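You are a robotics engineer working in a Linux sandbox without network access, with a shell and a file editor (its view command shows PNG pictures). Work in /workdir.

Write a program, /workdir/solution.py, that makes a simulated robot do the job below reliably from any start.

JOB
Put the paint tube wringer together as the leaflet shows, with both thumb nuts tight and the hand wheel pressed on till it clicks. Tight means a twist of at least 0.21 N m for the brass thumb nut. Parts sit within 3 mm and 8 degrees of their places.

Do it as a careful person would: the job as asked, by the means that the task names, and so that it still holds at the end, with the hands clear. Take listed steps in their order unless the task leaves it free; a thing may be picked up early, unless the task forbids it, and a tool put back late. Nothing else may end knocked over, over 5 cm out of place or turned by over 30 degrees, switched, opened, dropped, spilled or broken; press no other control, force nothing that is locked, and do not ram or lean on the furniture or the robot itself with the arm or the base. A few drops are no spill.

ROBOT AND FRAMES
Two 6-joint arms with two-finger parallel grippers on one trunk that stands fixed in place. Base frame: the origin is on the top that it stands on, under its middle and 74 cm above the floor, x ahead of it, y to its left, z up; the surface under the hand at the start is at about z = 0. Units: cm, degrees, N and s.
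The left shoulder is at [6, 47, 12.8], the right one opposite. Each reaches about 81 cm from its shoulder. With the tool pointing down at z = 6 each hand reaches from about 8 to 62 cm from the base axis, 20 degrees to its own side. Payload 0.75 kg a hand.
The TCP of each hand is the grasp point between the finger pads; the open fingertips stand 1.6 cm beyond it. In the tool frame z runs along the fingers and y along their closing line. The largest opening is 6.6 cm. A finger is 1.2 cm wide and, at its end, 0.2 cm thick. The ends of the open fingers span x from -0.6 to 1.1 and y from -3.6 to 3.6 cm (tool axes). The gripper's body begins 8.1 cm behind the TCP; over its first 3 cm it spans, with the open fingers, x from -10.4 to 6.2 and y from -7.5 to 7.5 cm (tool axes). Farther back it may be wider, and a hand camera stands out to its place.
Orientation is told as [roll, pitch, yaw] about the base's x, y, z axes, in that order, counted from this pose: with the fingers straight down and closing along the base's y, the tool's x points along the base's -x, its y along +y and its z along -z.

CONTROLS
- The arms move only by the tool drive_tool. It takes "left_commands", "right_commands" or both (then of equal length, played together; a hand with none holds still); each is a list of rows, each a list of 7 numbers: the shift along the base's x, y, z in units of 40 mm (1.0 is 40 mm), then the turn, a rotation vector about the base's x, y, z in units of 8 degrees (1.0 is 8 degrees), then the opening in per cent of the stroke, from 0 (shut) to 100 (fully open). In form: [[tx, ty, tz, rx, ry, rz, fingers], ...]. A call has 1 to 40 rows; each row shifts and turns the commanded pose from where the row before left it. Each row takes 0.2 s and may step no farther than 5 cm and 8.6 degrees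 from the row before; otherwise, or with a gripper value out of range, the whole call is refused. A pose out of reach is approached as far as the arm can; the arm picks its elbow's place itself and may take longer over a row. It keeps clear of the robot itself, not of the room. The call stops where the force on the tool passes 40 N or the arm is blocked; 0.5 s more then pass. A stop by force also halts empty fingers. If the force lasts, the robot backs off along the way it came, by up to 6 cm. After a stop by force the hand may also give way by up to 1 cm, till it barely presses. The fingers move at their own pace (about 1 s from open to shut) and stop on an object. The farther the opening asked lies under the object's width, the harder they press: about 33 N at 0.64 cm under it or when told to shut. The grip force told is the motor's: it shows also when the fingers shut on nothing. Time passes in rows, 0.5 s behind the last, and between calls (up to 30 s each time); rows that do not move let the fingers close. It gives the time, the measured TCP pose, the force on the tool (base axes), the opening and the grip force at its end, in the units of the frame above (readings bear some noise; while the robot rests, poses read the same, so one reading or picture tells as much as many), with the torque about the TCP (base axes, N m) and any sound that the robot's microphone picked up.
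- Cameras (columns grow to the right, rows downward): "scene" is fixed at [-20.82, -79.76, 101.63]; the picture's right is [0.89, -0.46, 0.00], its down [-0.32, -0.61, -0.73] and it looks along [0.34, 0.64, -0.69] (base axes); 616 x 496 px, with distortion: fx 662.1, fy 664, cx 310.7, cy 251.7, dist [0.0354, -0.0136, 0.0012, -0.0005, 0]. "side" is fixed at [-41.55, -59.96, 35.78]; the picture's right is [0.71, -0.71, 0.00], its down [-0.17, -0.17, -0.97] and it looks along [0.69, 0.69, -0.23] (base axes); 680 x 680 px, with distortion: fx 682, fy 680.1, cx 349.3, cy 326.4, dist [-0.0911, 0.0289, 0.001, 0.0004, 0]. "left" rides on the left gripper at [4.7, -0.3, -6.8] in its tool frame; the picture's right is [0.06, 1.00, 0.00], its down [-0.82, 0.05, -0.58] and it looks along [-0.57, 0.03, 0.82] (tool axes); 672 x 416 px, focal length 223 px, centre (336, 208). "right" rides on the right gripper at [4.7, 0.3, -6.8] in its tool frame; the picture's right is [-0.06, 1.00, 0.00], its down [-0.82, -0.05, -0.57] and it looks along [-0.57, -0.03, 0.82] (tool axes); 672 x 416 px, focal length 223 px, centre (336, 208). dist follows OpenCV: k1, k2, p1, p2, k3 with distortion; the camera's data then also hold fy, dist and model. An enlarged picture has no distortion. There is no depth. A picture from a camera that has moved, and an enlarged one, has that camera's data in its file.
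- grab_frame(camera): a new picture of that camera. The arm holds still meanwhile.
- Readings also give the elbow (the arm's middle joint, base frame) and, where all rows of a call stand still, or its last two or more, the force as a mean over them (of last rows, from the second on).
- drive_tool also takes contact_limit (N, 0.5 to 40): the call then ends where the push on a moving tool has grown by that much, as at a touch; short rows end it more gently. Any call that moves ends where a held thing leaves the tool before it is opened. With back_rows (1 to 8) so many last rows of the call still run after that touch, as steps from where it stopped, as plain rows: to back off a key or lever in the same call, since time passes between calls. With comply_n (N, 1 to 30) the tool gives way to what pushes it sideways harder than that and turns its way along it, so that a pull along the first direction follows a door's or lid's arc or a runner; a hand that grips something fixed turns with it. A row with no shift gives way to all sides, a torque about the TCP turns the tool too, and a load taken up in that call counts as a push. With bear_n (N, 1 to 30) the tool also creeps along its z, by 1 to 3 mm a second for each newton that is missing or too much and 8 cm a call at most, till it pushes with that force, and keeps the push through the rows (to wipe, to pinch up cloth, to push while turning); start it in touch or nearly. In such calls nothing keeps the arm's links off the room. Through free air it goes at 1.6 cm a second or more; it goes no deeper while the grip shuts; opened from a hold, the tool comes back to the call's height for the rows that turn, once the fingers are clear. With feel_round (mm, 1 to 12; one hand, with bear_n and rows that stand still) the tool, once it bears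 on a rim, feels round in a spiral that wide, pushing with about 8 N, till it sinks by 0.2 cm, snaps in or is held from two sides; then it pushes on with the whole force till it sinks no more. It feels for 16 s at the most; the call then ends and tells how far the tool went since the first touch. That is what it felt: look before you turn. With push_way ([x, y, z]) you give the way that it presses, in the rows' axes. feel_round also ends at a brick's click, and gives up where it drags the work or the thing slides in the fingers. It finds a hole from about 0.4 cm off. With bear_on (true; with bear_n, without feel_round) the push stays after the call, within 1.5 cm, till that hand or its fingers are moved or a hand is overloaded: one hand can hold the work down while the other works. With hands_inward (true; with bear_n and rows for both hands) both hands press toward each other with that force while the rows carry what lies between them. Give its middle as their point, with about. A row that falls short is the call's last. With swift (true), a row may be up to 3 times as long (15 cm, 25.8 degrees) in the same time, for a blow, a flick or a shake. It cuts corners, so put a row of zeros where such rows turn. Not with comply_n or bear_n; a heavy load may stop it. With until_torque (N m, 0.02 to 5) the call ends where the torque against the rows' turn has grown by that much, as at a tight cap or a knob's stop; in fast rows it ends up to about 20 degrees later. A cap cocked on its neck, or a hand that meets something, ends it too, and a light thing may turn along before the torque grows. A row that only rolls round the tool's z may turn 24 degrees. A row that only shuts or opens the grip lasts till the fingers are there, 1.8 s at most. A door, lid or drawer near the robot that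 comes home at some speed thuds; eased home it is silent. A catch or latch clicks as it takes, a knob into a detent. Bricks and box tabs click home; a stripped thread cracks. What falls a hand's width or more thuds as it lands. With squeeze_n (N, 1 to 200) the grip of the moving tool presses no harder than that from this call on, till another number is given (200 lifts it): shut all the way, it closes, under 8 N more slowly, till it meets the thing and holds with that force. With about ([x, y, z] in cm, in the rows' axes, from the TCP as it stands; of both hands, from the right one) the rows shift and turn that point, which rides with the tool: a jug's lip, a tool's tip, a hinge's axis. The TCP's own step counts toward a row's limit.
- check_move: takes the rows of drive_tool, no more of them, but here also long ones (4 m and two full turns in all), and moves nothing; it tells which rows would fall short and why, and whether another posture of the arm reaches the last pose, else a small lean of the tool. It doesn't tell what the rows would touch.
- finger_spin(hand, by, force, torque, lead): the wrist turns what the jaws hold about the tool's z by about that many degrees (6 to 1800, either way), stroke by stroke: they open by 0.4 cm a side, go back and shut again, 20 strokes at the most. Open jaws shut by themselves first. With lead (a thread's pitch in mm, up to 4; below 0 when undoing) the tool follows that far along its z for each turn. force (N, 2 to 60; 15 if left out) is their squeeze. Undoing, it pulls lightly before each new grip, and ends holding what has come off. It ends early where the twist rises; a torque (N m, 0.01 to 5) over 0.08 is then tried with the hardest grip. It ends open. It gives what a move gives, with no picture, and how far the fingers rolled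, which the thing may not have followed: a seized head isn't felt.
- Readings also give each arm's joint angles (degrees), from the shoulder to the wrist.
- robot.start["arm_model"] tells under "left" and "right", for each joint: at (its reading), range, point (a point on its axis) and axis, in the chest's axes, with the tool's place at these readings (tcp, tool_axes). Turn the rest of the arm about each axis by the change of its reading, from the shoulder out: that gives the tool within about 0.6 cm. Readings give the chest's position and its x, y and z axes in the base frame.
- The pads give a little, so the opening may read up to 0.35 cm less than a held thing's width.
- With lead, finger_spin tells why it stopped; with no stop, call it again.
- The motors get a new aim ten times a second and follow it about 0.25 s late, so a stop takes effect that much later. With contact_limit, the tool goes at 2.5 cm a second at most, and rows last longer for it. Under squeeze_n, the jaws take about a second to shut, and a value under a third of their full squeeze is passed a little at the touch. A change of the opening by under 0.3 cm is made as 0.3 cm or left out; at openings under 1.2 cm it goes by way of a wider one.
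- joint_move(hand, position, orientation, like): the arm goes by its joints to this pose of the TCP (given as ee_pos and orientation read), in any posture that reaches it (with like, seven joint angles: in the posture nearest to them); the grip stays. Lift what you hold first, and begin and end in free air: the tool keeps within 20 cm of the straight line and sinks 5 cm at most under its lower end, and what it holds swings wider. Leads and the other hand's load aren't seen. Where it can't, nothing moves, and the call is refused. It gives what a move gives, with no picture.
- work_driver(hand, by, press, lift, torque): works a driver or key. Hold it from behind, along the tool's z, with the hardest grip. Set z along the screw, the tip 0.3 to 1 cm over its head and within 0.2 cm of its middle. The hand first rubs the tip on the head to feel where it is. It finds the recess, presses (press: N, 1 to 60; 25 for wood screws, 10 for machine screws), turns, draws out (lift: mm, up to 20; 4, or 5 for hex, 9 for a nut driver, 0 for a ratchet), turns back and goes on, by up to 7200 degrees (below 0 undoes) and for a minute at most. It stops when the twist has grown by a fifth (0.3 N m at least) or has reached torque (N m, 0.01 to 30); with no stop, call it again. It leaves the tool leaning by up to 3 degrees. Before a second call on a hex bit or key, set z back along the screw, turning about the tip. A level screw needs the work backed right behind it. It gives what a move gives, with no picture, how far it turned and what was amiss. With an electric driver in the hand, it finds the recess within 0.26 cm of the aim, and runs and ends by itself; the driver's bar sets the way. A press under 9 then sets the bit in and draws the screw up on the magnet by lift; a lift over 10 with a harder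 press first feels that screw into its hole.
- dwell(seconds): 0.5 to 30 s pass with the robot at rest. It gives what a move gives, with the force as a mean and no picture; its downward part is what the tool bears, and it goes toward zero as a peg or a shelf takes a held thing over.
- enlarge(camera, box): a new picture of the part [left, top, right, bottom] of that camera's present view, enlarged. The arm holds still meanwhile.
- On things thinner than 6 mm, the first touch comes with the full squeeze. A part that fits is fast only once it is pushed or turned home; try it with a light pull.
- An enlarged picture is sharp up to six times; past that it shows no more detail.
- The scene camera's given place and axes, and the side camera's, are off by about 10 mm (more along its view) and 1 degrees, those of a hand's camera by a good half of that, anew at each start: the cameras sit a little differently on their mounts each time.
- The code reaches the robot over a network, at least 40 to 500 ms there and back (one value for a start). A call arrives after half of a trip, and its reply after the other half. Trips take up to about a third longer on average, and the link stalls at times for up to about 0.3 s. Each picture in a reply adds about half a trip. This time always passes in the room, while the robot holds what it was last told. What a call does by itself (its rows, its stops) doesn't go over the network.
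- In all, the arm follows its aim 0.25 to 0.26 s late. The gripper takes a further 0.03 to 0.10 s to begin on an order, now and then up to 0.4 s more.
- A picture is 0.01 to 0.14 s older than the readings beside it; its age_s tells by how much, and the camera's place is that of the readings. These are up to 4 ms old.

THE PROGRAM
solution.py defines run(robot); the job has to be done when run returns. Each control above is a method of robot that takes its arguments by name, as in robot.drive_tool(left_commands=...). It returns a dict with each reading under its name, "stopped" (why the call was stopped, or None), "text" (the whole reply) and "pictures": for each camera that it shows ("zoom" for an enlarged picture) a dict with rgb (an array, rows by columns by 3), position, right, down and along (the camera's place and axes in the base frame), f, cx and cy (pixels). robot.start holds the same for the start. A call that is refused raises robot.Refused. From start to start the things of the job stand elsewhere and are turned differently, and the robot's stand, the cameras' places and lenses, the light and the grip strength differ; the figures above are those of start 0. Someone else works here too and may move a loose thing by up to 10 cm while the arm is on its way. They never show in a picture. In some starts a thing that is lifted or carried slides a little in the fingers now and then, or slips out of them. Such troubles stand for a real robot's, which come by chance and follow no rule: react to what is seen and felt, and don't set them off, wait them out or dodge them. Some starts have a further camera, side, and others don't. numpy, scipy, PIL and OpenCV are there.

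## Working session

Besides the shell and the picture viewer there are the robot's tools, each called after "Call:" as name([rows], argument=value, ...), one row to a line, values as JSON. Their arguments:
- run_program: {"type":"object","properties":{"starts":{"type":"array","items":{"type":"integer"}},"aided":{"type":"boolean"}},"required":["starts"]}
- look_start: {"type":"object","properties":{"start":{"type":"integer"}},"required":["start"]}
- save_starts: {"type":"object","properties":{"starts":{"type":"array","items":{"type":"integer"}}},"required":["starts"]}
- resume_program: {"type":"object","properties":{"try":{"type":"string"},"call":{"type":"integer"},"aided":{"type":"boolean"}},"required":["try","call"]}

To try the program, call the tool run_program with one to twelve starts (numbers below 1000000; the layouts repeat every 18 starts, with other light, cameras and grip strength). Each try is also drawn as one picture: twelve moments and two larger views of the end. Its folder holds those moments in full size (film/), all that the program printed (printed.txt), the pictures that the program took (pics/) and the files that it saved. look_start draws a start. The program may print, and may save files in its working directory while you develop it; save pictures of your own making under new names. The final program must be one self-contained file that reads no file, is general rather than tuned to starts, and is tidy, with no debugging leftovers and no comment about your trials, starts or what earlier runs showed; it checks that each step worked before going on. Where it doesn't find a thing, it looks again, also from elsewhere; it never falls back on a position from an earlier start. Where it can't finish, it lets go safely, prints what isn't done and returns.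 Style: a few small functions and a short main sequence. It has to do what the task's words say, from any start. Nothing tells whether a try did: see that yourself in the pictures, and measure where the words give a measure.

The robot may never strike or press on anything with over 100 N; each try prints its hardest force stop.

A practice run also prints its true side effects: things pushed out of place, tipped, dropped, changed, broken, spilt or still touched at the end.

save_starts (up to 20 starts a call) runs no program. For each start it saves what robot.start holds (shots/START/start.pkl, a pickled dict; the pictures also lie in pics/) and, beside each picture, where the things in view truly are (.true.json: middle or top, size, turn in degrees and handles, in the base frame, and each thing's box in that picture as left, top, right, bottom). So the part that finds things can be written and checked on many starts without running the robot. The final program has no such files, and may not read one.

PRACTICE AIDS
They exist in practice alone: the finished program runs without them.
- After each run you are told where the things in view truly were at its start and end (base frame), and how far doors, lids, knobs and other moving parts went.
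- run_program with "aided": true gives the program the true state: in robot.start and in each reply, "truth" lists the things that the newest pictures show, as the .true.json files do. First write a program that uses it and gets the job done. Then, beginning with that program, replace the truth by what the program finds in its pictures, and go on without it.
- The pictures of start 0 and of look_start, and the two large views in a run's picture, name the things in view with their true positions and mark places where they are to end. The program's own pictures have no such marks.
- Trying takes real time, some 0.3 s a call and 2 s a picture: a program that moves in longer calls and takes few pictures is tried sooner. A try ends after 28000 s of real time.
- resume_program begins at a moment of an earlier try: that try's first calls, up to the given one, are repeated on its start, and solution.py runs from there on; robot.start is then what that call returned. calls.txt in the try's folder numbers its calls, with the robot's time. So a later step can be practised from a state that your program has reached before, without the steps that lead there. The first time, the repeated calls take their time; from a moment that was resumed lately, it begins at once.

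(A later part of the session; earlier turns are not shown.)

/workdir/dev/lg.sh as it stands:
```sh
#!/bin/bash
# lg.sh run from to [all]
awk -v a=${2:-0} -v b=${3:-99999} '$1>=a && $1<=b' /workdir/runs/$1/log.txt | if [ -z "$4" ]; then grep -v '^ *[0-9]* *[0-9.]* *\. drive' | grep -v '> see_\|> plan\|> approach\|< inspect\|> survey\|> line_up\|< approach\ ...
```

Call:
run_program(starts=[74,77,83,84,85,87,88,72,73,76,81,86])

```text
start 74: the program ran to its end; ended at 1312 s after 536 calls; force stops 0; side effects: none; picture: runs/045_start74/film.png
truly, at the start (base frame, cm): brass roller middle [20.0, 23.2, 2.4], turned -56.0 degrees; steel roller middle [26.5, 24.0, 2.4], turned -58.0 degrees; white spacer block middle [28.2, -10.9, 1.3], turned 5.0 degrees; red pressure block middle [22.3, -33.0, 0.7], turned -173.0 degrees; white spacer block middle [24.3, 15.7, 1.3], turned 107.0 degrees; red pressure block middle [7.2, -23.2, 0.7], turned -146.0 degrees; bridge plate middle [34.5, 24.0, 1.8], turned -90.0 degrees; tube bed middle [37.8, 11.4, 3.0], turned -95.0 degrees; brass thumb nut middle [6.7, -7.9, 0.7], turned -59.0 degrees; brass thumb nut middle [25.7, -28.0, 0.8], turned -71.0 degrees; hand wheel middle [36.2, -20.3, 2.1], turned -85.0 degrees; wringer frame middle [24.0, 4.0, 6.5], turned -90.0 degrees; wringer leaflet middle [54.3, 2.4, 13.3], turned -84.0 degrees; wringer board middle [28.0, 4.0, 1.3], turned -90.0 degrees
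truly, at the end (base frame, cm): brass roller middle [26.0, 3.7, 5.8], turned 1.0 degrees; steel roller middle [25.9, 4.5, 8.4], turned 1.0 degrees; white spacer block middle [25.8, 9.1, 7.1], turned 91.0 degrees; red pressure block middle [26.0, 0.0, 9.7], turned -89.0 degrees; white spacer block middle [26.0, 0.0, 7.1], turned -89.0 degrees; red pressure block middle [25.8, 9.0, 9.7], turned -89.0 degrees; bridge plate middle [25.9, 4.5, 10.9], turned -89.0 degrees; tube bed middle [20.6, 4.3, 4.4], turned -88.0 degrees; brass thumb nut middle [27.5, 0.0, 12.0], turned -140.0 degrees; brass thumb nut middle [24.3, 9.0, 12.0], turned -145.0 degrees; hand wheel middle [26.1, -2.7, 5.8], turned -179.0 degrees; wringer frame middle [23.9, 4.5, 6.5], turned -89.0 degrees; wringer board middle [28.0, 4.1, 1.3], turned -90.0 degrees; saucer leaflet middle [57.9, 51.5, 13.3], turned -90.0 degrees
red pressure block: it has moved
The wringer is put together.

start 77: the program ran to its end; ended at 1300 s after 553 calls; force stops 0; side effects: none; picture: runs/045_start77/film.png
truly, at the start (base frame, cm): brass roller middle [20.0, 23.2, 2.4], turned -54.0 degrees; steel roller middle [26.5, 24.0, 2.4], turned -55.0 degrees; white spacer block middle [8.2, -4.0, 0.7], turned -133.0 degrees; red pressure block middle [23.1, -33.1, 0.7], turned 174.0 degrees; white spacer block middle [17.7, -13.2, 1.3], turned -35.0 degrees; red pressure block middle [16.5, -29.9, 0.7], turned -71.0 degrees; bridge plate middle [34.5, 24.0, 1.8], turned -90.0 degrees; tube bed middle [34.2, 3.3, 3.0], turned 75.0 degrees; brass thumb nut middle [23.1, -8.3, 1.3], turned -170.0 degrees; brass thumb nut middle [24.1, -26.5, 1.3], turned 169.0 degrees; hand wheel middle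 [39.0, -21.5, 2.1], turned -156.0 degrees; wringer frame middle [24.0, 4.0, 6.5], turned -90.0 degrees; wringer board middle [28.0, 4.0, 1.3], turned -90.0 degrees; wringer leaflet middle [54.9, 1.6, 13.3], turned -90.0 degrees
truly, at the end (base frame, cm): brass roller middle [25.5, 4.9, 5.8], turned -177.0 degrees; steel roller middle [25.5, 5.7, 8.4], turned -176.0 degrees; white spacer block middle [25.3, 10.3, 7.1], turned -88.0 degrees; red pressure block middle [25.3, 10.2, 9.7], turned -88.0 degrees; white spacer block middle [25.7, 1.2, 7.1], turned 92.0 degrees; red pressure block middle [25.7, 1.2, 9.7], turned -88.0 degrees; bridge plate middle [25.5, 5.7, 10.9], turned -88.0 degrees; tube bed middle [20.1, 5.5, 4.4], turned -87.0 degrees; brass thumb nut middle [27.1, 1.3, 12.0], turned -125.0 degrees; brass thumb nut middle [23.8, 10.1, 12.0], turned -177.0 degrees; hand wheel middle [25.8, -1.6, 5.8], turned -177.0 degrees; wringer frame middle [23.5, 5.6, 6.5], turned -88.0 degrees; wringer board middle [28.0, 4.1, 1.3], turned -90.0 degrees; saucer leaflet middle [57.9, 51.5, 13.3], turned -90.0 degrees
The wringer is put together.

start 83: the program ran to its end; ended at 1450 s after 546 calls; force stops 0; side effects: none; picture: runs/045_start83/film.png
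truly, at the start (base frame, cm): brass roller middle [25.0, 28.2, 2.4], turned -56.0 degrees; steel roller middle [31.5, 29.0, 2.4], turned -57.0 degrees; white spacer block middle [18.0, 9.4, 0.7], turned 151.0 degrees; red pressure block middle [33.6, -24.1, 0.7], turned -75.0 degrees; white spacer block middle [41.1, -13.8, 1.3], turned 24.0 degrees; red pressure block middle [24.6, -26.3, 0.7], turned 91.0 degrees; bridge plate middle [39.5, 29.0, 1.8], turned -90.0 degrees; tube bed middle [41.9, 3.4, 3.0], turned -90.0 degrees; brass thumb nut middle [10.8, 4.0, 0.7], turned -74.0 degrees; brass thumb nut middle [34.7, -13.9, 1.3], turned 66.0 degrees; hand wheel middle [41.6, -21.8, 2.1], turned -87.0 degrees; wringer frame middle [29.0, 9.0, 6.5], turned -90.0 degrees; wringer board middle [33.0, 9.0, 1.3], turned -90.0 degrees; wringer leaflet middle [58.7, 2.1, 13.3], turned -92.0 degrees; saucer leaflet middle [62.9, 56.5, 13.3], turned -90.0 degrees
truly, at the end (base frame, cm): brass roller middle [31.4, 10.4, 5.8], turned -173.0 degrees; steel roller middle [31.2, 11.2, 8.4], turned 2.0 degrees; white spacer block middle [31.7, 6.7, 7.1], turned -84.0 degrees; red pressure block middle [30.8, 15.7, 9.7], turned -84.0 degrees; white spacer block middle [30.9, 15.7, 7.1], turned 95.0 degrees; red pressure block middle [31.7, 6.7, 9.7], turned 96.0 degrees; bridge plate middle [31.2, 11.3, 10.9], turned -84.0 degrees; tube bed middle [26.0, 10.7, 4.4], turned 96.0 degrees; brass thumb nut middle [29.3, 15.6, 12.0], turned -147.0 degrees; brass thumb nut middle [33.2, 7.0, 12.0], turned 21.0 degrees; hand wheel middle [32.0, 3.9, 5.8], turned 5.0 degrees; wringer frame middle [29.3, 11.1, 6.5], turned -84.0 degrees; wringer board middle [33.0, 9.2, 1.3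], turned -90.0 degrees
The wringer is put together.

start 84: the program ran to its end; ended at 1556 s after 573 calls; force stops 0; side effects: none; picture: runs/045_start84/film.png
truly, at the start (base frame, cm): brass roller middle [25.0, 28.2, 2.4], turned -53.0 degrees; steel roller middle [31.5, 29.0, 2.4], turned -55.0 degrees; white spacer block middle [11.3, 4.5, 0.7], turned -120.0 degrees; red pressure block middle [28.3, -25.8, 0.7], turned 117.0 degrees; white spacer block middle [27.8, -7.6, 1.3], turned -117.0 degrees; red pressure block middle [7.2, -17.8, 0.7], turned 45.0 degrees; bridge plate middle [39.5, 29.0, 1.8], turned -90.0 degrees; tube bed middle [38.8, -11.7, 3.0], turned -138.0 degrees; brass thumb nut middle [24.1, -3.0, 1.3], turned 14.0 degrees; brass thumb nut middle [8.9, -12.6, 0.7], turned -120.0 degrees; hand wheel middle [35.6, -21.4, 2.1], turned 100.0 degrees; wringer frame middle [29.0, 9.0, 6.5], turned -90.0 degrees; wringer board middle [33.0, 9.0, 1.3], turned -90.0 degrees; wringer leaflet middle [58.4, 8.2, 13.3], turned -93.0 degrees; saucer leaflet middle [62.9, 56.5, 13.3], turned -90.0 degrees
truly, at the end (base frame, cm): brass roller middle [31.1, 9.3, 5.8], turned -174.0 degrees; steel roller middle [31.0, 10.2, 8.4], turned 6.0 degrees; white spacer block middle [31.5, 5.7, 7.1], turned 95.0 degrees; red pressure block middle [30.6, 14.6, 9.7], turned -85.0 degrees; white spacer block middle [30.6, 14.7, 7.1], turned -85.0 degrees; red pressure block middle [31.4, 5.7, 9.7], turned 95.0 degrees; bridge plate middle [31.1, 10.2, 10.9], turned -85.0 degrees; tube bed middle [25.6, 9.7, 4.4], turned 94.0 degrees; brass thumb nut middle [29.2, 14.5, 12.0], turned -12.0 degrees; brass thumb nut middle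 [32.9, 5.8, 12.0], turned 70.0 degrees; hand wheel middle [31.8, 2.9, 5.8], turned -174.0 degrees; wringer frame middle [29.1, 9.9, 6.5], turned -85.0 degrees; wringer board middle [32.9, 9.1, 1.3], turned -90.0 degrees
white spacer block: it has moved
white spacer block: it does not show in its place
The wringer is put together.

start 85: the program ran to its end; ended at 1417 s after 571 calls; force stops 0; side effects: none; picture: runs/045_start85/film.png
truly, at the start (base frame, cm): brass roller middle [20.0, 23.2, 2.4], turned -56.0 degrees; steel roller middle [26.5, 24.0, 2.4], turned -57.0 degrees; white spacer block middle [12.9, 5.6, 0.7], turned -80.0 degrees; red pressure block middle [10.3, -17.7, 0.7], turned 43.0 degrees; white spacer block middle [28.3, -11.9, 1.3], turned -105.0 degrees; red pressure block middle [5.1, -21.5, 0.7], turned -123.0 degrees; bridge plate middle [34.5, 24.0, 1.8], turned -90.0 degrees; tube bed middle [36.6, -4.4, 3.0], turned -115.0 degrees; brass thumb nut middle [10.4, -3.0, 0.7], turned -18.0 degrees; brass thumb nut middle [27.6, -29.9, 0.7], turned 4.0 degrees; hand wheel middle [35.2, -21.0, 2.1], turned -107.0 degrees; wringer frame middle [24.0, 4.0, 6.5], turned -90.0 degrees; wringer board middle [28.0, 4.0, 1.3], turned -90.0 degrees; wringer leaflet middle [54.7, 2.2, 13.3], turned -86.0 degrees
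truly, at the end (base frame, cm): brass roller middle [26.1, 4.0, 5.8], turned 0.0 degrees; steel roller middle [26.1, 4.7, 8.4], turned 3.0 degrees; white spacer block middle [26.3, 0.2, 7.1], turned 93.0 degrees; red pressure block middle [26.3, 0.2, 9.7], turned 93.0 degrees; white spacer block middle [25.8, 9.3, 7.1], turned 93.0 degrees; red pressure block middle [25.8, 9.3, 9.7], turned -87.0 degrees; bridge plate middle [26.0, 4.7, 10.9], turned -88.0 degrees; tube bed middle [20.7, 4.4, 4.4], turned 92.0 degrees; brass thumb nut middle [27.8, 0.3, 12.0], turned -78.0 degrees; brass thumb nut middle [24.3, 9.2, 12.0], turned -69.0 degrees; hand wheel middle [26.5, -2.5, 5.8], turned 4.0 degrees; wringer frame middle [24.1, 4.6, 6.5], turned -87.0 degrees; wringer board middle [27.9, 4.1, 1.3], turned -90.0 degrees; saucer leaflet middle [57.9, 51.5, 13.3], turned -90.0 degrees
white spacer block: the fingers did not close on it
tube bed: it left the fingers
The wringer is put together.

start 87: the program ran to its end; ended at 1487 s after 597 calls; force stops 0; side effects: none; picture: runs/045_start87/film.png
truly, at the start (base frame, cm): brass roller middle [20.0, 23.2, 2.4], turned -55.0 degrees; steel roller middle [26.5, 24.0, 2.4], turned -57.0 degrees; white spacer block middle [12.5, -4.3, 0.7], turned 79.0 degrees; red pressure block middle [16.3, -18.4, 1.3], turned 149.0 degrees; white spacer block middle [39.8, -26.1, 1.3], turned -65.0 degrees; red pressure block middle [6.5, -22.3, 0.7], turned 173.0 degrees; bridge plate middle [34.5, 24.0, 1.8], turned -90.0 degrees; tube bed middle [37.0, -11.4, 3.0], turned -90.0 degrees; brass thumb nut middle [28.1, -11.3, 1.3], turned -110.0 degrees; brass thumb nut middle [29.9, -34.0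, 0.7], turned 74.0 degrees; hand wheel middle [32.8, -19.1, 2.1], turned 33.0 degrees; wringer frame middle [24.0, 4.0, 6.5], turned -90.0 degrees; wringer board middle [28.0, 4.0, 1.3], turned -90.0 degrees; wringer leaflet middle [55.0, 6.1, 13.3], turned -86.0 degrees
truly, at the end (base frame, cm): brass roller middle [26.4, 4.2, 5.8], turned -175.0 degrees; steel roller middle [26.3, 4.9, 8.4], turned 5.0 degrees; white spacer block middle [25.9, 9.5, 7.1], turned 95.0 degrees; red pressure block middle [26.7, 0.4, 9.7], turned 95.0 degrees; white spacer block middle [26.7, 0.5, 7.1], turned -85.0 degrees; red pressure block middle [25.9, 9.5, 9.7], turned 95.0 degrees; bridge plate middle [26.4, 4.9, 10.9], turned -85.0 degrees; tube bed middle [20.9, 4.5, 4.4], turned -86.0 degrees; brass thumb nut middle [28.2, 0.6, 12.0], turned -90.0 degrees; brass thumb nut middle [24.4, 9.3, 12.0], turned 111.0 degrees; hand wheel middle [27.0, -2.3, 5.8], turned 5.0 degrees; wringer frame middle [24.3, 4.8, 6.5], turned -85.0 degrees; wringer board middle [28.0, 4.1, 1.3], turned -90.0 degrees; saucer leaflet middle [57.9, 51.5, 13.3], turned -90.0 degrees; wringer leaflet middle [55.0, 6.1, 13.3], turned -86.0 degrees
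The wringer is put together.

start 88: the program ran to its end; ended at 1552 s after 556 calls; force stops 0; side effects: none; picture: runs/045_start88/film.png
truly, at the start (base frame, cm): brass roller middle [20.0, 23.2, 2.4], turned -55.0 degrees; steel roller middle [26.5, 24.0, 2.4], turned -56.0 degrees; white spacer block middle [13.2, 2.5, 0.7], turned -118.0 degrees; red pressure block middle [27.0, -25.1, 1.3], turned -161.0 degrees; white spacer block middle [22.5, -14.8, 1.3], turned 21.0 degrees; red pressure block middle [8.7, -25.6, 0.7], turned -114.0 degrees; bridge plate middle [34.5, 24.0, 1.8], turned -90.0 degrees; tube bed middle [36.7, 1.4, 3.0], turned 52.0 degrees; brass thumb nut middle [14.9, -10.6, 0.8], turned -2.0 degrees; brass thumb nut middle [28.5, -19.3, 1.3], turned 62.0 degrees; hand wheel middle [39.2, -24.5, 2.1], turned 62.0 degrees; wringer frame middle [24.0, 4.0, 6.5], turned -90.0 degrees; wringer board middle [28.0, 4.0, 1.3], turned -90.0 degrees; wringer leaflet middle [54.8, -5.8, 13.3], turned -93.0 degrees
truly, at the end (base frame, cm): brass roller middle [25.8, 3.8, 5.8], turned 180.0 degrees; steel roller middle [25.7, 4.6, 8.4], turned 0.0 degrees; white spacer block middle [25.7, 0.1, 7.1], turned 90.0 degrees; red pressure block middle [25.8, 9.1, 9.7], turned -90.0 degrees; white spacer block middle [25.8, 9.2, 7.1], turned 90.0 degrees; red pressure block middle [25.7, 0.1, 9.7], turned -90.0 degrees; bridge plate middle [25.8, 4.5, 10.9], turned -90.0 degrees; tube bed middle [20.3, 4.7, 4.4], turned 89.0 degrees; brass thumb nut middle [24.3, 9.1, 12.0], turned 59.0 degrees; brass thumb nut middle [27.2, 0.1, 12.0], turned 83.0 degrees; hand wheel middle [25.8, -2.7, 5.8], turned 0.0 degrees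; wringer frame middle [23.8, 4.6, 6.5], turned -90.0 degrees; wringer board middle [28.0, 4.1, 1.3], turned -90.0 degrees; saucer leaflet middle [57.9, 51.5, 13.3], turned -90.0 degrees; wringer leaflet middle [54.8, -5.8, 13.3], turned -93.0 degrees
tube bed: it left the fingers
The wringer is put together.

start 72: the program ran to its end; ended at 2009 s after 696 calls; force stops 0; side effects: none; picture: runs/045_start72/film.png
truly, at the start (base frame, cm): brass roller middle [25.0, 28.2, 2.4], turned -54.0 degrees; steel roller middle [31.5, 29.0, 2.4], turned -55.0 degrees; white spacer block middle [19.7, 12.4, 0.7], turned 11.0 degrees; red pressure block middle [22.6, -14.8, 1.3], turned -112.0 degrees; white spacer block middle [19.5, -9.8, 0.7], turned -176.0 degrees; red pressure block middle [17.2, -24.1, 0.7], turned 146.0 degrees; bridge plate middle [39.5, 29.0, 1.8], turned -90.0 degrees; tube bed middle [39.4, -4.3, 3.0], turned -109.0 degrees; brass thumb nut middle [10.3, 0.6, 0.7], turned -158.0 degrees; brass thumb nut middle [31.5, -20.9, 1.3], turned 115.0 degrees; hand wheel middle [47.0, -21.3, 1.7], turned 150.0 degrees; wringer frame middle [29.0, 9.0, 6.5], turned -90.0 degrees; wringer board middle [33.0, 9.0, 1.3], turned -90.0 degrees; wringer leaflet middle [58.6, 6.8, 13.3], turned -88.0 degrees; saucer leaflet middle [62.9, 56.5, 13.3], turned -90.0 degrees
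truly, at the end (base frame, cm): brass roller middle [32.3, 14.0, 5.8], turned -165.0 degrees; steel roller middle [32.0, 14.8, 8.4], turned 15.0 degrees; white spacer block middle [33.3, 10.5, 7.1], turned 106.0 degrees; red pressure block middle [33.3, 10.5, 9.7], turned -74.0 degrees; white spacer block middle [30.8, 19.2, 7.1], turned -74.0 degrees; red pressure block middle [30.8, 19.1, 9.7], turned -74.0 degrees; bridge plate middle [32.1, 14.8, 10.9], turned -74.0 degrees; tube bed middle [26.9, 13.4, 4.4], turned -74.0 degrees; brass thumb nut middle [34.7, 11.0, 12.0], turned 135.0 degrees; brass thumb nut middle [29.4, 18.8, 12.0], turned 46.0 degrees; hand wheel middle [34.0, 7.8, 5.8], turned 15.0 degrees; wringer frame middle [30.1, 14.3, 6.5], turned -74.0 degrees; wringer board middle [33.0, 9.5, 1.3], turned -90.0 degrees
white spacer block: it has moved
red pressure block: the left arm fell short
hand wheel: it does not show in its place
hand wheel: it does not show in its place
hand wheel: it does not show in its place
The wringer is put together.

start 73: the program ran to its end; ended at 1137 s after 504 calls; force stops 0; side effects: none; picture: runs/045_start73/film.png
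truly, at the start (base frame, cm): brass roller middle [25.0, 28.2, 2.4], turned -54.0 degrees; steel roller middle [31.5, 29.0, 2.4], turned -56.0 degrees; white spacer block middle [17.0, 3.4, 0.7], turned -153.0 degrees; red pressure block middle [10.0, -13.7, 0.7], turned 137.0 degrees; white spacer block middle [20.1, -9.5, 0.8], turned -100.0 degrees; red pressure block middle [11.5, -23.8, 0.7], turned -179.0 degrees; bridge plate middle [39.5, 29.0, 1.8], turned -90.0 degrees; tube bed middle [41.1, -6.0, 3.0], turned -70.0 degrees; brass thumb nut middle [12.6, 3.7, 0.7], turned 175.0 degrees; brass thumb nut middle [31.8, -20.8, 1.3], turned -15.0 degrees; hand wheel middle [37.3, -17.9, 2.1], turned -2.0 degrees; wringer frame middle [29.0, 9.0, 6.5], turned -90.0 degrees; wringer board middle [33.0, 9.0, 1.3], turned -90.0 degrees; wringer leaflet middle [57.9, -1.2, 13.3], turned -88.0 degrees
truly, at the end (base frame, cm): brass roller middle [30.9, 8.7, 5.8], turned -178.0 degrees; steel roller middle [30.8, 9.5, 8.4], turned -179.0 degrees; white spacer block middle [30.9, 5.0, 7.1], turned -89.0 degrees; red pressure block middle [30.9, 4.9, 9.7], turned -89.0 degrees; white spacer block middle [30.7, 14.0, 7.1], turned -89.0 degrees; red pressure block middle [30.7, 14.0, 9.7], turned -88.0 degrees; bridge plate middle [30.9, 9.4, 10.9], turned -89.0 degrees; tube bed middle [25.5, 9.3, 4.4], turned 91.0 degrees; brass thumb nut middle [32.4, 5.0, 12.0], turned 82.0 degrees; brass thumb nut middle [29.2, 13.9, 12.0], turned -1.0 degrees; hand wheel middle [31.1, 2.2, 5.8], turned 2.0 degrees; wringer frame middle [28.8, 9.4, 6.5], turned -89.0 degrees; wringer board middle [32.9, 9.1, 1.3], turned -90.0 degrees
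red pressure block: the left arm fell short
The wringer is put together.

start 76: the program ran to its end; ended at 1946 s after 722 calls; force stops 5, the hardest at 40 N; side effects: none; picture: runs/045_start76/film.png
truly, at the start (base frame, cm): brass roller middle [25.0, 28.2, 2.4], turned -55.0 degrees; steel roller middle [31.5, 29.0, 2.4], turned -56.0 degrees; white spacer block middle [13.1, 3.3, 0.7], turned -155.0 degrees; red pressure block middle [31.3, -11.9, 1.3], turned -102.0 degrees; white spacer block middle [20.5, -8.3, 1.1], turned 70.0 degrees; red pressure block middle [18.3, -21.0, 0.7], turned 179.0 degrees; bridge plate middle [39.5, 29.0, 1.8], turned -90.0 degrees; tube bed middle [42.1, 3.0, 3.0], turned 81.0 degrees; brass thumb nut middle [29.6, -2.0, 1.3], turned -119.0 degrees; brass thumb nut middle [13.9, -11.7, 0.7], turned 105.0 degrees; hand wheel middle [46.7, -23.1, 1.7], turned -113.0 degrees; wringer frame middle [29.0, 9.0, 6.5], turned -90.0 degrees; wringer board middle [33.0, 9.0, 1.3], turned -90.0 degrees; wringer leaflet middle [58.0, 11.2, 13.3], turned -92.0 degrees
truly, at the end (base frame, cm): brass roller middle [18.2, 26.4, 5.7], turned 6.0 degrees; steel roller middle [17.9, 27.2, 8.3], turned -2.0 degrees; white spacer block middle [18.6, 22.7, 7.0], turned -83.0 degrees; red pressure block middle [18.4, 22.7, 9.6], turned -83.0 degrees; white spacer block middle [17.5, 31.7, 7.0], turned 97.0 degrees; red pressure block middle [17.3, 31.7, 9.5], turned -83.0 degrees; bridge plate middle [17.8, 27.3, 10.8], turned -83.0 degrees; tube bed middle [12.9, 26.6, 4.1], turned 97.0 degrees; brass thumb nut middle [19.8, 22.9, 12.0], turned -73.0 degrees; brass thumb nut middle [15.8, 31.5, 11.8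], turned 40.0 degrees; hand wheel middle [19.0, 20.0, 5.8], turned -172.0 degrees; wringer frame middle [16.1, 26.9, 6.3], turned -83.0 degrees; wringer board middle [27.3, 20.5, 1.3], turned -92.0 degrees; wringer leaflet middle [58.0, 11.2, 13.3], turned -92.0 degrees
hand wheel: it does not show in its place
hand wheel: it does not show in its place
hand wheel: it does not show in its place
hand wheel: the frame does not show where it stood
hand wheel: the right arm fell short
hand wheel: the arm was stopped: stopped in row 5 (right hand): the arm was blocked; the commanded pose is now the measured one
hand wheel: the arm was stopped: stopped in row 13 (right hand): the force on the tool passed its limit at 40 N (the readings are from after the stop); the commanded pose is now the measured one
hand wheel: the arm was stopped: stopped in row 9 (right hand): the force on the tool passed its limit at 40 N (the readings are from after the stop); the commanded pose is now the measured one
hand wheel: the arm was stopped: stopped in row 12 (right hand): the force on the tool passed its limit at 40 N (the readings are from after the stop); the commanded pose is now the measured one
hand wheel: the arm was stopped: stopped in row 8 (right hand): the force on the tool passed its limit at 40 N (the readings are from after the stop); the commanded pose is now the measured one
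hand wheel: the frame does not show where it stood
hand wheel: the arm was stopped: stopped in row 9 (right hand): the force on the tool passed its limit at 40 N (the readings are from after the stop); the commanded pose is now the measured one
hand wheel: it left the fingers
Stopped, as the hand wheel could not be fitted. Not done: hand wheel

start 81: the program ran to its end; ended at 1321 s after 560 calls; force stops 0; side effects: none; picture: runs/045_start81/film.png
truly, at the start (base frame, cm): brass roller middle [25.0, 28.2, 2.4], turned -53.0 degrees; steel roller middle [31.5, 29.0, 2.4], turned -54.0 degrees; white spacer block middle [16.8, -3.1, 0.7], turned -172.0 degrees; red pressure block middle [29.8, -23.5, 0.9], turned -99.0 degrees; white spacer block middle [30.2, -9.2, 1.3], turned -90.0 degrees; red pressure block middle [23.6, -21.5, 1.3], turned 42.0 degrees; bridge plate middle [39.5, 29.0, 1.8], turned -90.0 degrees; tube bed middle [38.1, -3.4, 3.0], turned -32.0 degrees; brass thumb nut middle [25.5, -3.2, 1.3], turned -46.0 degrees; brass thumb nut middle [34.6, -25.0, 0.7], turned -122.0 degrees; hand wheel middle [50.0, -23.3, 1.5], turned 155.0 degrees; wringer frame middle [29.0, 9.0, 6.5], turned -90.0 degrees; wringer board middle [33.0, 9.0, 1.3], turned -90.0 degrees; wringer leaflet middle [59.2, 3.9, 13.3], turned -94.0 degrees
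truly, at the end (base frame, cm): brass roller middle [31.1, 8.8, 5.8], turned -176.0 degrees; steel roller middle [31.0, 9.6, 8.4], turned 4.0 degrees; white spacer block middle [30.8, 14.1, 7.1], turned -87.0 degrees; red pressure block middle [30.8, 14.1, 9.7], turned -88.0 degrees; white spacer block middle [31.2, 5.1, 7.1], turned -87.0 degrees; red pressure block middle [31.2, 5.1, 9.7], turned 92.0 degrees; bridge plate middle [31.1, 9.6, 10.9], turned -87.0 degrees; tube bed middle [25.6, 9.3, 4.4], turned -87.0 degrees; brass thumb nut middle [32.7, 5.2, 12.0], turned -80.0 degrees; brass thumb nut middle [29.3, 14.0, 12.0], turned 160.0 degrees; hand wheel middle [31.4, 2.3, 5.8], turned 3.0 degrees; wringer frame middle [29.0, 9.5, 6.5], turned -88.0 degrees; wringer board middle [32.9, 9.1, 1.3], turned -90.0 degrees
The wringer is put together.

start 86: the program ran to its end; ended at 1282 s after 547 calls; force stops 0; side effects: none; picture: runs/045_start86/film.png
truly, at the start (base frame, cm): brass roller middle [25.0, 28.2, 2.4], turned -54.0 degrees; steel roller middle [31.5, 29.0, 2.4], turned -56.0 degrees; white spacer block middle [29.8, -4.1, 1.3], turned -81.0 degrees; red pressure block middle [20.2, -11.9, 0.8], turned -13.0 degrees; white spacer block middle [32.3, -9.3, 1.3], turned -150.0 degrees; red pressure block middle [25.6, -25.4, 0.7], turned -103.0 degrees; bridge plate middle [39.5, 29.0, 1.8], turned -90.0 degrees; tube bed middle [40.2, 8.4, 3.0], turned -97.0 degrees; brass thumb nut middle [4.6, 7.2, 0.7], turned -103.0 degrees; brass thumb nut middle [29.7, -18.6, 1.3], turned 116.0 degrees; hand wheel middle [42.0, -24.7, 1.7], turned -156.0 degrees; wringer frame middle [29.0, 9.0, 6.5], turned -90.0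 degrees; wringer board middle [33.0, 9.0, 1.3], turned -90.0 degrees; wringer leaflet middle [58.7, 1.1, 13.3], turned -84.0 degrees
truly, at the end (base frame, cm): brass roller middle [30.8, 9.4, 5.8], turned -174.0 degrees; steel roller middle [30.7, 10.2, 8.4], turned 4.0 degrees; white spacer block middle [31.0, 5.7, 7.1], turned 93.0 degrees; red pressure block middle [31.0, 5.7, 9.7], turned 93.0 degrees; white spacer block middle [30.5, 14.8, 7.1], turned -87.0 degrees; red pressure block middle [30.5, 14.7, 9.7], turned -87.0 degrees; bridge plate middle [30.8, 10.1, 10.9], turned -87.0 degrees; tube bed middle [25.4, 9.8, 4.4], turned 95.0 degrees; brass thumb nut middle [29.0, 14.6, 12.0], turned 82.0 degrees; brass thumb nut middle [32.5, 5.8, 12.0], turned 52.0 degrees; hand wheel middle [31.2, 3.0, 5.8], turned -177.0 degrees; wringer frame middle [28.8, 10.1, 6.5], turned -87.0 degrees; wringer board middle [32.9, 9.1, 1.3], turned -90.0 degrees
bridge plate: it left the fingers
hand wheel: the frame does not show where it stood
The wringer is put together.
```

```bash
cd /workdir/dev; n=$(grep 'CHECKPOINT holding hand wheel' ../runs/045_start76/log.txt | head -1 | awk '{print $1}'); ./lg.sh 045_start76 $n $((n+100)) | grep -v '> inspect\|> way_to\|> creep\|< see_held' | cut -c1-190 | head -90
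```

```text
 522 1381.6 CHECKPOINT holding hand wheel real 3176 cpu 474
 522 1381.6 > slide_in right
 524 1383.2 see WHEEL 0.51 [31.23 -0.53 5.9 ] rot [89. 11.6 -6.7] #222
 524 1383.2 see WHEEL 0.51 [31.23 -0.53 5.9 ] rot [89. 11.6 -6.7] #223
 524 1383.2 see WHEEL 0.51 [31.23 -0.53 5.9 ] rot [89. 11.6 -6.7] #224
 525 1383.2 see FRAME 0.68 [28.45 10.23 0.3 ] rot [-0.6 -0.3 3.3] #225
 525 1383.2 see BRIDGED 0.68 [28.45 10.23 0.3 ] rot [-0.6 -0.3 3.3] #226
 527 1388.4 see WHEEL 0.48 [30.97 1. 6.28] rot [89.1 11.1 -6.6] #227
 527 1388.4 see WHEEL 0.48 [30.98 1. 6.28] rot [89.1 11.1 -6.5] #228
 527 1388.4 see WHEEL 0.49 [30.98 1. 6.28] rot [89.1 11.1 -6.5] #229
 528 1388.4 see FRAME 0.65 [28.48 10.36 0.17] rot [-0.1 -0.6 3.4] #230
 528 1388.4 see BRIDGED 0.65 [28.48 10.41 0.15] rot [ 0.2 -0.4 3. ] #231
 534 1400.7 nudge [-0.08 -0. -0.34] -> [0.06 0. 0.01] 6 calls
 535 1406.1 bear 5 [-0.15 -3.25 0.07] [ -3.2 -0.1 -10.2] -> [-0.06 -0.8 0.13] [ -3.5 -0.1 -11.7] F [-5.12, -10.62, 2.57] 
 536 1409.3 bear 5 [-0.06 -0.8 0.13] [ -3.5 -0.1 -11.7] -> [-0.05 -0.78 0.12] [ -3.5 -0.1 -11.7] F [-4.43, -13.1, 4.11] 
 536 1409.3 < creep_in True cpu 0.0
 536 1409.3 > press_home right
 537 1411.3 bear 14 [-0.05 -0.78 0.12] [ -3.5 -0.1 -11.7] -> [ 0.01 -0.67 0.06] [ -4. -0.2 -11.1] F [-7.16, -20.63, 5.72] 
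 538 1413.3 bear 16 [ 0.01 -0.67 0.06] [ -4. -0.2 -11.1] -> [ 0.05 -0.54 0.02] [ -4.1 -0.2 -11.1] F [-7.95, -23.75, 6.33] 
 539 1415.2 bear 18 [ 0.05 -0.54 0.02] [ -4.1 -0.2 -11.1] -> [ 0.14 -0.41 0.01] [ -4.1 -0.2 -11. ] F [-8.33, -26.04, 6.69] 
 540 1417.2 bear 20 [ 0.14 -0.41 0.01] [ -4.1 -0.2 -11. ] -> [ 0.13 -0.3 -0.02] [ -4.1 -0.2 -10.9] F [-8.8, -28.44, 7.18] 
 541 1419.2 bear 22 [ 0.13 -0.3 -0.02] [ -4.1 -0.2 -10.9] -> [ 0.21 -0.16 -0.04] [ -4.1 -0.2 -10.9] F [-10.54, -31.88, 7.6] 
 542 1421.2 bear 24 [ 0.21 -0.16 -0.04] [ -4.1 -0.2 -10.9] -> [ 0.25 0.06 -0.05] [ -4.2 -0.2 -11. ] F [-9.8, -31.69, 6.94] 
 543 1423.1 bear 26 [ 0.25 0.06 -0.05] [ -4.2 -0.2 -11. ] -> [ 0.44 0.7 -0.06] [ -4.2 -0.2 -11.3] F [-8.55, -30.76, 6.31] 
 544 1425.7 bear 1 [ 0.44 0.7 -0.06] [ -4.2 -0.2 -11.3] -> [ 0.33 0.69 -0.09] [ -3.2 -0.1 -11.6] F [7.64, 1.64, 4.15] 
 545 1429.0 bear 4 [ 0.33 0.69 -0.09] [ -3.2 -0.1 -11.6] -> [ 0.13 0.4 -0.06] [ -3.5 -0.1 -12.2] F [10.52, 14.09, -6.79] 
 546 1431.6 bear 1 [ 0.13 0.4 -0.06] [ -3.5 -0.1 -12.2] -> [ 0.11 0.36 -0.05] [ -3.6 -0.1 -12.3] F [8.46, 10.78, -7.22] 
 546 1431.6 < press_home True cpu 0.1
 546 1431.6 < slide_in None cpu 6.0
 548 1434.9 > check right hand wheel grip(w4.7 z[ 0.18 -0.68 -0.71] p[-0.2 0.75 1.58] True)
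 549 1434.9 see FRAME 0.48 [28.75 10.91 0.13] rot [ 0.3 -0.4 3.2] #232
 549 1434.9 see BRIDGED 0.70 [28.71 11.53 0.05] rot [-0.3 -0.6 3.5] #233
 550 1434.9 see WHEEL 0.51 [30.88 3.49 5.97] rot [ 94.9 12.2 -21.4] #234
 550 1434.9 < check False cpu 1.6
 550 1434.9 CHECKPOINT mishap hand wheel real 3288 cpu 481
 550 1434.9 > recover hand wheel
 555 1446.3 > check right hand wheel grip(w4.7 z[ 0.18 -0.68 -0.71] p[-0.2 0.75 1.58] True)
 556 1446.3 see FRAME 0.49 [28.65 11.45 0.16] rot [-0.8 -0.9 4.2] #235
 556 1446.3 see BRIDGED 0.63 [28.65 11.53 0.1 ] rot [-0.2 -0.7 3.9] #236
 557 1446.3 see WHEEL 0.56 [30.82 3.52 5.96] rot [ 94.6 14.2 -22.9] #237
 557 1446.3 > grasp right hand wheel grip(w4.7 z[ 0.18 -0.68 -0.71] p[-0.2 0.75 1.58] True) [30.82 3.52 5.96]
 559 1450.5 see WHEEL 0.55 [30.79 3.59 5.87] rot [ 94.6 14.5 -23.3] #238
 561 1454.7 < check True cpu 2.0
 561 1454.7 CHECKPOINT holding hand wheel real 3312 cpu 483
 561 1454.7 > slide_in right
 562 1458.1 bear 5 [-0.18 -0.92 -0.09] [ 5.1 0.3 -10.4] -> [-0.11 -0.8 -0.09] [ 4.8 0.3 -10.3] F [-5.99, -12.82, 4.65] 
 562 1458.1 < creep_in True cpu 0.0
 562 1458.1 > press_home right
 563 1460.1 bear 14 [-0.11 -0.8 -0.09] [ 4.8 0.3 -10.3] -> [ 0.06 -0.56 -0.14] [ 4.6 0.3 -10. ] F [-7.17, -20.91, 7.24] 
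 564 1462.1 bear 16 [ 0.06 -0.56 -0.14] [ 4.6 0.3 -10. ] -> [ 0.12 -0.44 -0.15] [ 4.6 0.3 -10.2] F [-6.96, -22.7, 7.69] 
 565 1464.0 bear 18 [ 0.12 -0.44 -0.15] [ 4.6 0.3 -10.2] -> [ 0.21 -0.3 -0.15] [ 4.6 0.3 -10.3] F [-7.59, -24.74, 8.29] 
 566 1466.1 bear 20 [ 0.21 -0.3 -0.15] [ 4.6 0.3 -10.3] -> [ 0.21 -0.24 -0.17] [ 4.5 0.3 -10.3] F [-9.19, -27.39, 8.05] 
 567 1468.0 bear 22 [ 0.21 -0.24 -0.17] [ 4.5 0.3 -10.3] -> [ 0.27 -0.12 -0.16] [ 4.5 0.3 -10.2] F [-10.06, -30.29, 8.49] 
 568 1470.0 bear 24 [ 0.27 -0.12 -0.16] [ 4.5 0.3 -10.2] -> [ 0.43 0.21 -0.17] [ 4.5 0.3 -10.4] F [-9.5, -30.36, 8.04] 
 569 1472.0 bear 26 [ 0.43 0.21 -0.17] [ 4.5 0.3 -10.4] -> [ 0.65 0.79 -0.16] [ 4.5 0.3 -10.7] F [-8.22, -30.63, 7.86] 
 570 1474.6 bear 1 [ 0.65 0.79 -0.16] [ 4.5 0.3 -10.7] -> [ 0.52 0.78 -0.14] [ 5.1 0.3 -11.1] F [5.54, -1.1, 4.11] 
 571 1478.0 bear 4 [ 0.52 0.78 -0.14] [ 5.1 0.3 -11.1] -> [ 0.29 0.43 -0.13] [ 4.9 0.3 -11.7] F [10.75, 13.16, -6.54] 
 572 1480.5 bear 1 [ 0.29 0.43 -0.13] [ 4.9 0.3 -11.7] -> [ 0.28 0.19 -0.17] [ 4.8 0.3 -11.6] F [8.83, 9.2, -5.36] 
 572 1480.5 < press_home True cpu 0.1
 574 1484.0 > check right hand wheel grip(w4.7 z[ 0.18 -0.68 -0.71] p[-0.2 0.75 1.58] True)
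 575 1484.0 see FRAME 0.48 [28.75 12.83 -0.09] rot [0.4 0.3 4.6] #239
 575 1484.0 see BRIDGED 0.68 [28.77 12.78 0.15] rot [ 0.1 -0.4 5.8] #240
 576 1484.0 see WHEEL 0.21 [31.1 4.97 6.08] rot [ 86.3 17.1 -11.2] #241
 576 1484.0 < check False cpu 1.5
 576 1484.0 CHECKPOINT mishap hand wheel real 3387 cpu 485
 576 1484.0 > recover hand wheel
 581 1495.4 > check right hand wheel grip(w4.7 z[ 0.18 -0.68 -0.71] p[-0.2 0.75 1.58] True)
 582 1495.4 see FRAME 0.46 [28.86 12.55 0.17] rot [-0.7 -0.8 6. ] #242
 582 1495.4 see BRIDGED 0.65 [28.87 12.64 0.11] rot [-0.1 -0.6 5.6] #243
 583 1495.4 see WHEEL 0.26 [31.38 3.98 5.93] rot [ 92.7 14. -15.1] #244
 583 1495.4 < check False cpu 1.7
 584 1506.5 > check right hand wheel grip(w4.7 z[ 0.18 -0.68 -0.71] p[-0.2 0.75 1.58] True)
 585 1506.5 see FRAME 0.43 [28.84 12.65 -0.04] rot [-0.7 -0. 4.8] #245
 585 1506.5 see BRIDGED 0.57 [28.77 12.67 0.13] rot [ 0.1 -0.1 5.8] #246
 586 1506.5 see WHEEL 0.31 [31.18 4.86 5.58] rot [ 86.4 18. -15.1] #247
 586 1506.5 < check False cpu 2.2
 586 1506.5 < recover None cpu 4.0
 586 1506.5 CHECKPOINT before hand wheel real 3415 cpu 489
 586 1506.5 > fetch hand wheel
 590 1515.8 see WHEEL 0.24 [48.69 20.19 1.29] rot [-10.9 -1. -3.7] #248 up [ 0.02 -0.19 0.98] no [0.22 0.2 0.2 0.24 0.21 0.24 0.2 0.17]
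 593 1531.4 see WHEEL 0.27 [31.25 6.81 3.75] rot [-9. -4.6 7.3] #249 up [ 0.07 -0.16 0.98] no [0. 0.21 0.15 0.27 0.23 0.23 0.22 0. ]
 594 1531.4 see WHEEL 0.29 [49.15 -1.16 1.33] rot [12.9 -8.9 3. ] #250 up [0.16 0.22 0.96] no [0.2 0.2 0.15 0.29 0.26 0.26 0.23 0.23]
 595 1531.4 see WHEEL 0.43 [31.43 5.23 4.06] rot [101.9 -7.4 -0.2] #251 up [ 0.07 0.98 -0.21] no [0.24 0.29 0. 0.26 0.2 0.2 0.43 0.43]
 598 1557.6 see WHEEL 0.24 [49.62 -0.85 2.32] rot [28.5 99.4 86.9] #252 up [-0.29 0.96 -0. ] no [0.13 0.24 0.18 0.13 0.21 0.21 0.22 0.21]
 599 1557.6 see WHEEL 0.41 [48.84 -9.11 2.11] rot [75.1 44.3 45. ] #253 up [-0.05 0.99 0.1 ] no [0.22 0.36 0.17 0.21 0.25 0.27 0.41 0.34]
 600 1557.6 see WHEEL 0.25 [49.36 -5.98 1.77] rot [ 37.6 -15.4 -18.2] #254 up [0.14 0.63 0.76] no [0.21 0.21 0.2 0.22 0.25 0.22 0.18 0.21]
 603 1586.4 see WHEEL 0.44 [31.67 3.95 4.08] rot [102.1 -9.5 -3. ] #255 up [ 0.05 0.97 -0.22] no [0.21 0.29 0.18 0.23 0.22 0.24 0.35 0.44]
 604 1586.4 see WHEEL 0.44 [31.65 2.52 4. ] rot [ -3.5 108.8 133.8] #256 up [-0.11 0.97 0.21] no [0.19 0.29 0.19 0.26 0.3 0.24 0.44 0.38]
 605 1586.4 see WHEEL 0.33 [46.81 1.45 1.09] rot [ 50.6 35.2 101.2] #257 up [0.28 0.75 0.6 ] no [0.14 0.17 0.14 0.17 0.3 0.33 0.24 0.25]
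 609 1618.5 see WHEEL 0.59 [31.1 4.15 5.44] rot [103. -10.6 0.9] #258 up [ 0.11 0.97 -0.23] OK [0.24 0.37 0.25 0.27 0.28 0.28 0.59 0.59]
```

```bash
cd /workdir/dev; for s in 72 73 74 77 81 83 84 85 86 87 88; do echo "== $s"; awk '/> press_home/{p=1} p&&/ bear /{print} /< press_home/{p=0; print}' ../runs/045_start$s/log.txt | sed 's/  */ /g; s/\[ /[/g' | awk '{ if ($3=="bear") {i=index($0,"->"); printf "%s:%s ", $4, substr($0,i+3,19); if ($0 ~ /snap/) printf "SNAP "} else print $3,$4,$5}' | cut -c1-330; done
```

```text
== 72
14:[0.51 -0.06 -0.19]  16:[0.55 0.02 -0.19] [ 18:[0.61 0.17 -0.2 ] [ 20:[0.67 0.26 -0.2 ] [ 22:[0.79 0.49 -0.17] [ 24:[0.87 0.68 -0.18] [ 26:[1.11 1.33 -0.16] [ 1:[1.07 1.35 -0.15] [ 4:[0.55 -0.17 -0.26]  1:[0.46 -0.57 -0.24]  < press_home True
14:[0.42 -0.27 -0.11]  16:[0.51 -0.16 -0.13]  18:[0.62 -0.02 -0.15]  20:[0.63 0.05 -0.17] [ 22:[0.78 0.31 -0.2 ] [ 24:[1.02 1.05 -0.25] [ 1:[0.9 1. -0.26] [-4. 4:[0.51 0.45 -0.25] [ 1:[0.06 0.2 0.01] [-4 < press_home True
14:[0.31 0.06 -0.22] [ 16:[0.35 0.08 -0.23] [ 18:[0.39 0.22 -0.21] [ 20:[0.64 0.53 -0.18] [ 22:[0.75 0.69 -0.18] [ 24:[1.04 1.24 -0.19] [ 26:[1.25 1.99 -0.24] [ 1:[1.14 2.02 -0.22] [ 4:[0.93 1.74 -0.19] [ 1:[0.93 1.72 -0.19] [ < press_home True
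== 73
14:[0.14 -0.07 -0.09]  SNAP 1:[0.14 -0.06 -0.1 ]  < press_home True
== 74
14:[0. -0.02 -0.21] [0 SNAP 1:[0.01 0. -0.2 ] [0. < press_home True
== 77
14:[0.13 -0.28 -0.11]  SNAP 1:[0.15 -0.27 -0.1 ]  < press_home True
== 81
14:[0.11 -0.17 -0.13]  SNAP 1:[0.11 -0.16 -0.12]  < press_home True
== 83
14:[0.11 -0.33 -0.11]  16:[0.15 -0.24 -0.15]  18:[0.27 -0.06 -0.14]  20:[0.36 0.12 -0.16] [ 22:[0.4 0.21 -0.16] [0 24:[0.57 0.59 -0.15] [ 26:[0.76 1.31 -0.16] [ 1:[0.66 1.32 -0.14] [ 4:[0.47 1.01 -0.12] [ 1:[0.46 0.98 -0.1 ] [ < press_home True
== 84
14:[0.16 -0.06 -0.09]  SNAP 1:[0.15 -0.05 -0.14]  < press_home True
== 85
14:[0.12 -0.18 -0.17]  16:[0.12 -0.16 -0.18]  18:[0.08 -0.07 -0.16]  SNAP 1:[0.08 -0.07 -0.15]  < press_home True
== 86
14:[0.25 -0.24 -0.13]  16:[0.32 -0.15 -0.16]  18:[0.36 0.03 -0.14] [ SNAP 1:[0.35 0.04 -0.13] [ < press_home True
== 87
14:[-0.01 -0.2 -0.18]  SNAP 1:[-0.01 -0.19 -0.16] < press_home True
== 88
14:[0.1 -0.19 -0.18] [ 16:[0.11 -0.16 -0.18]  18:[0.1 -0.08 -0.16] [ SNAP 1:[0.1 -0.08 -0.16] [ < press_home True
```

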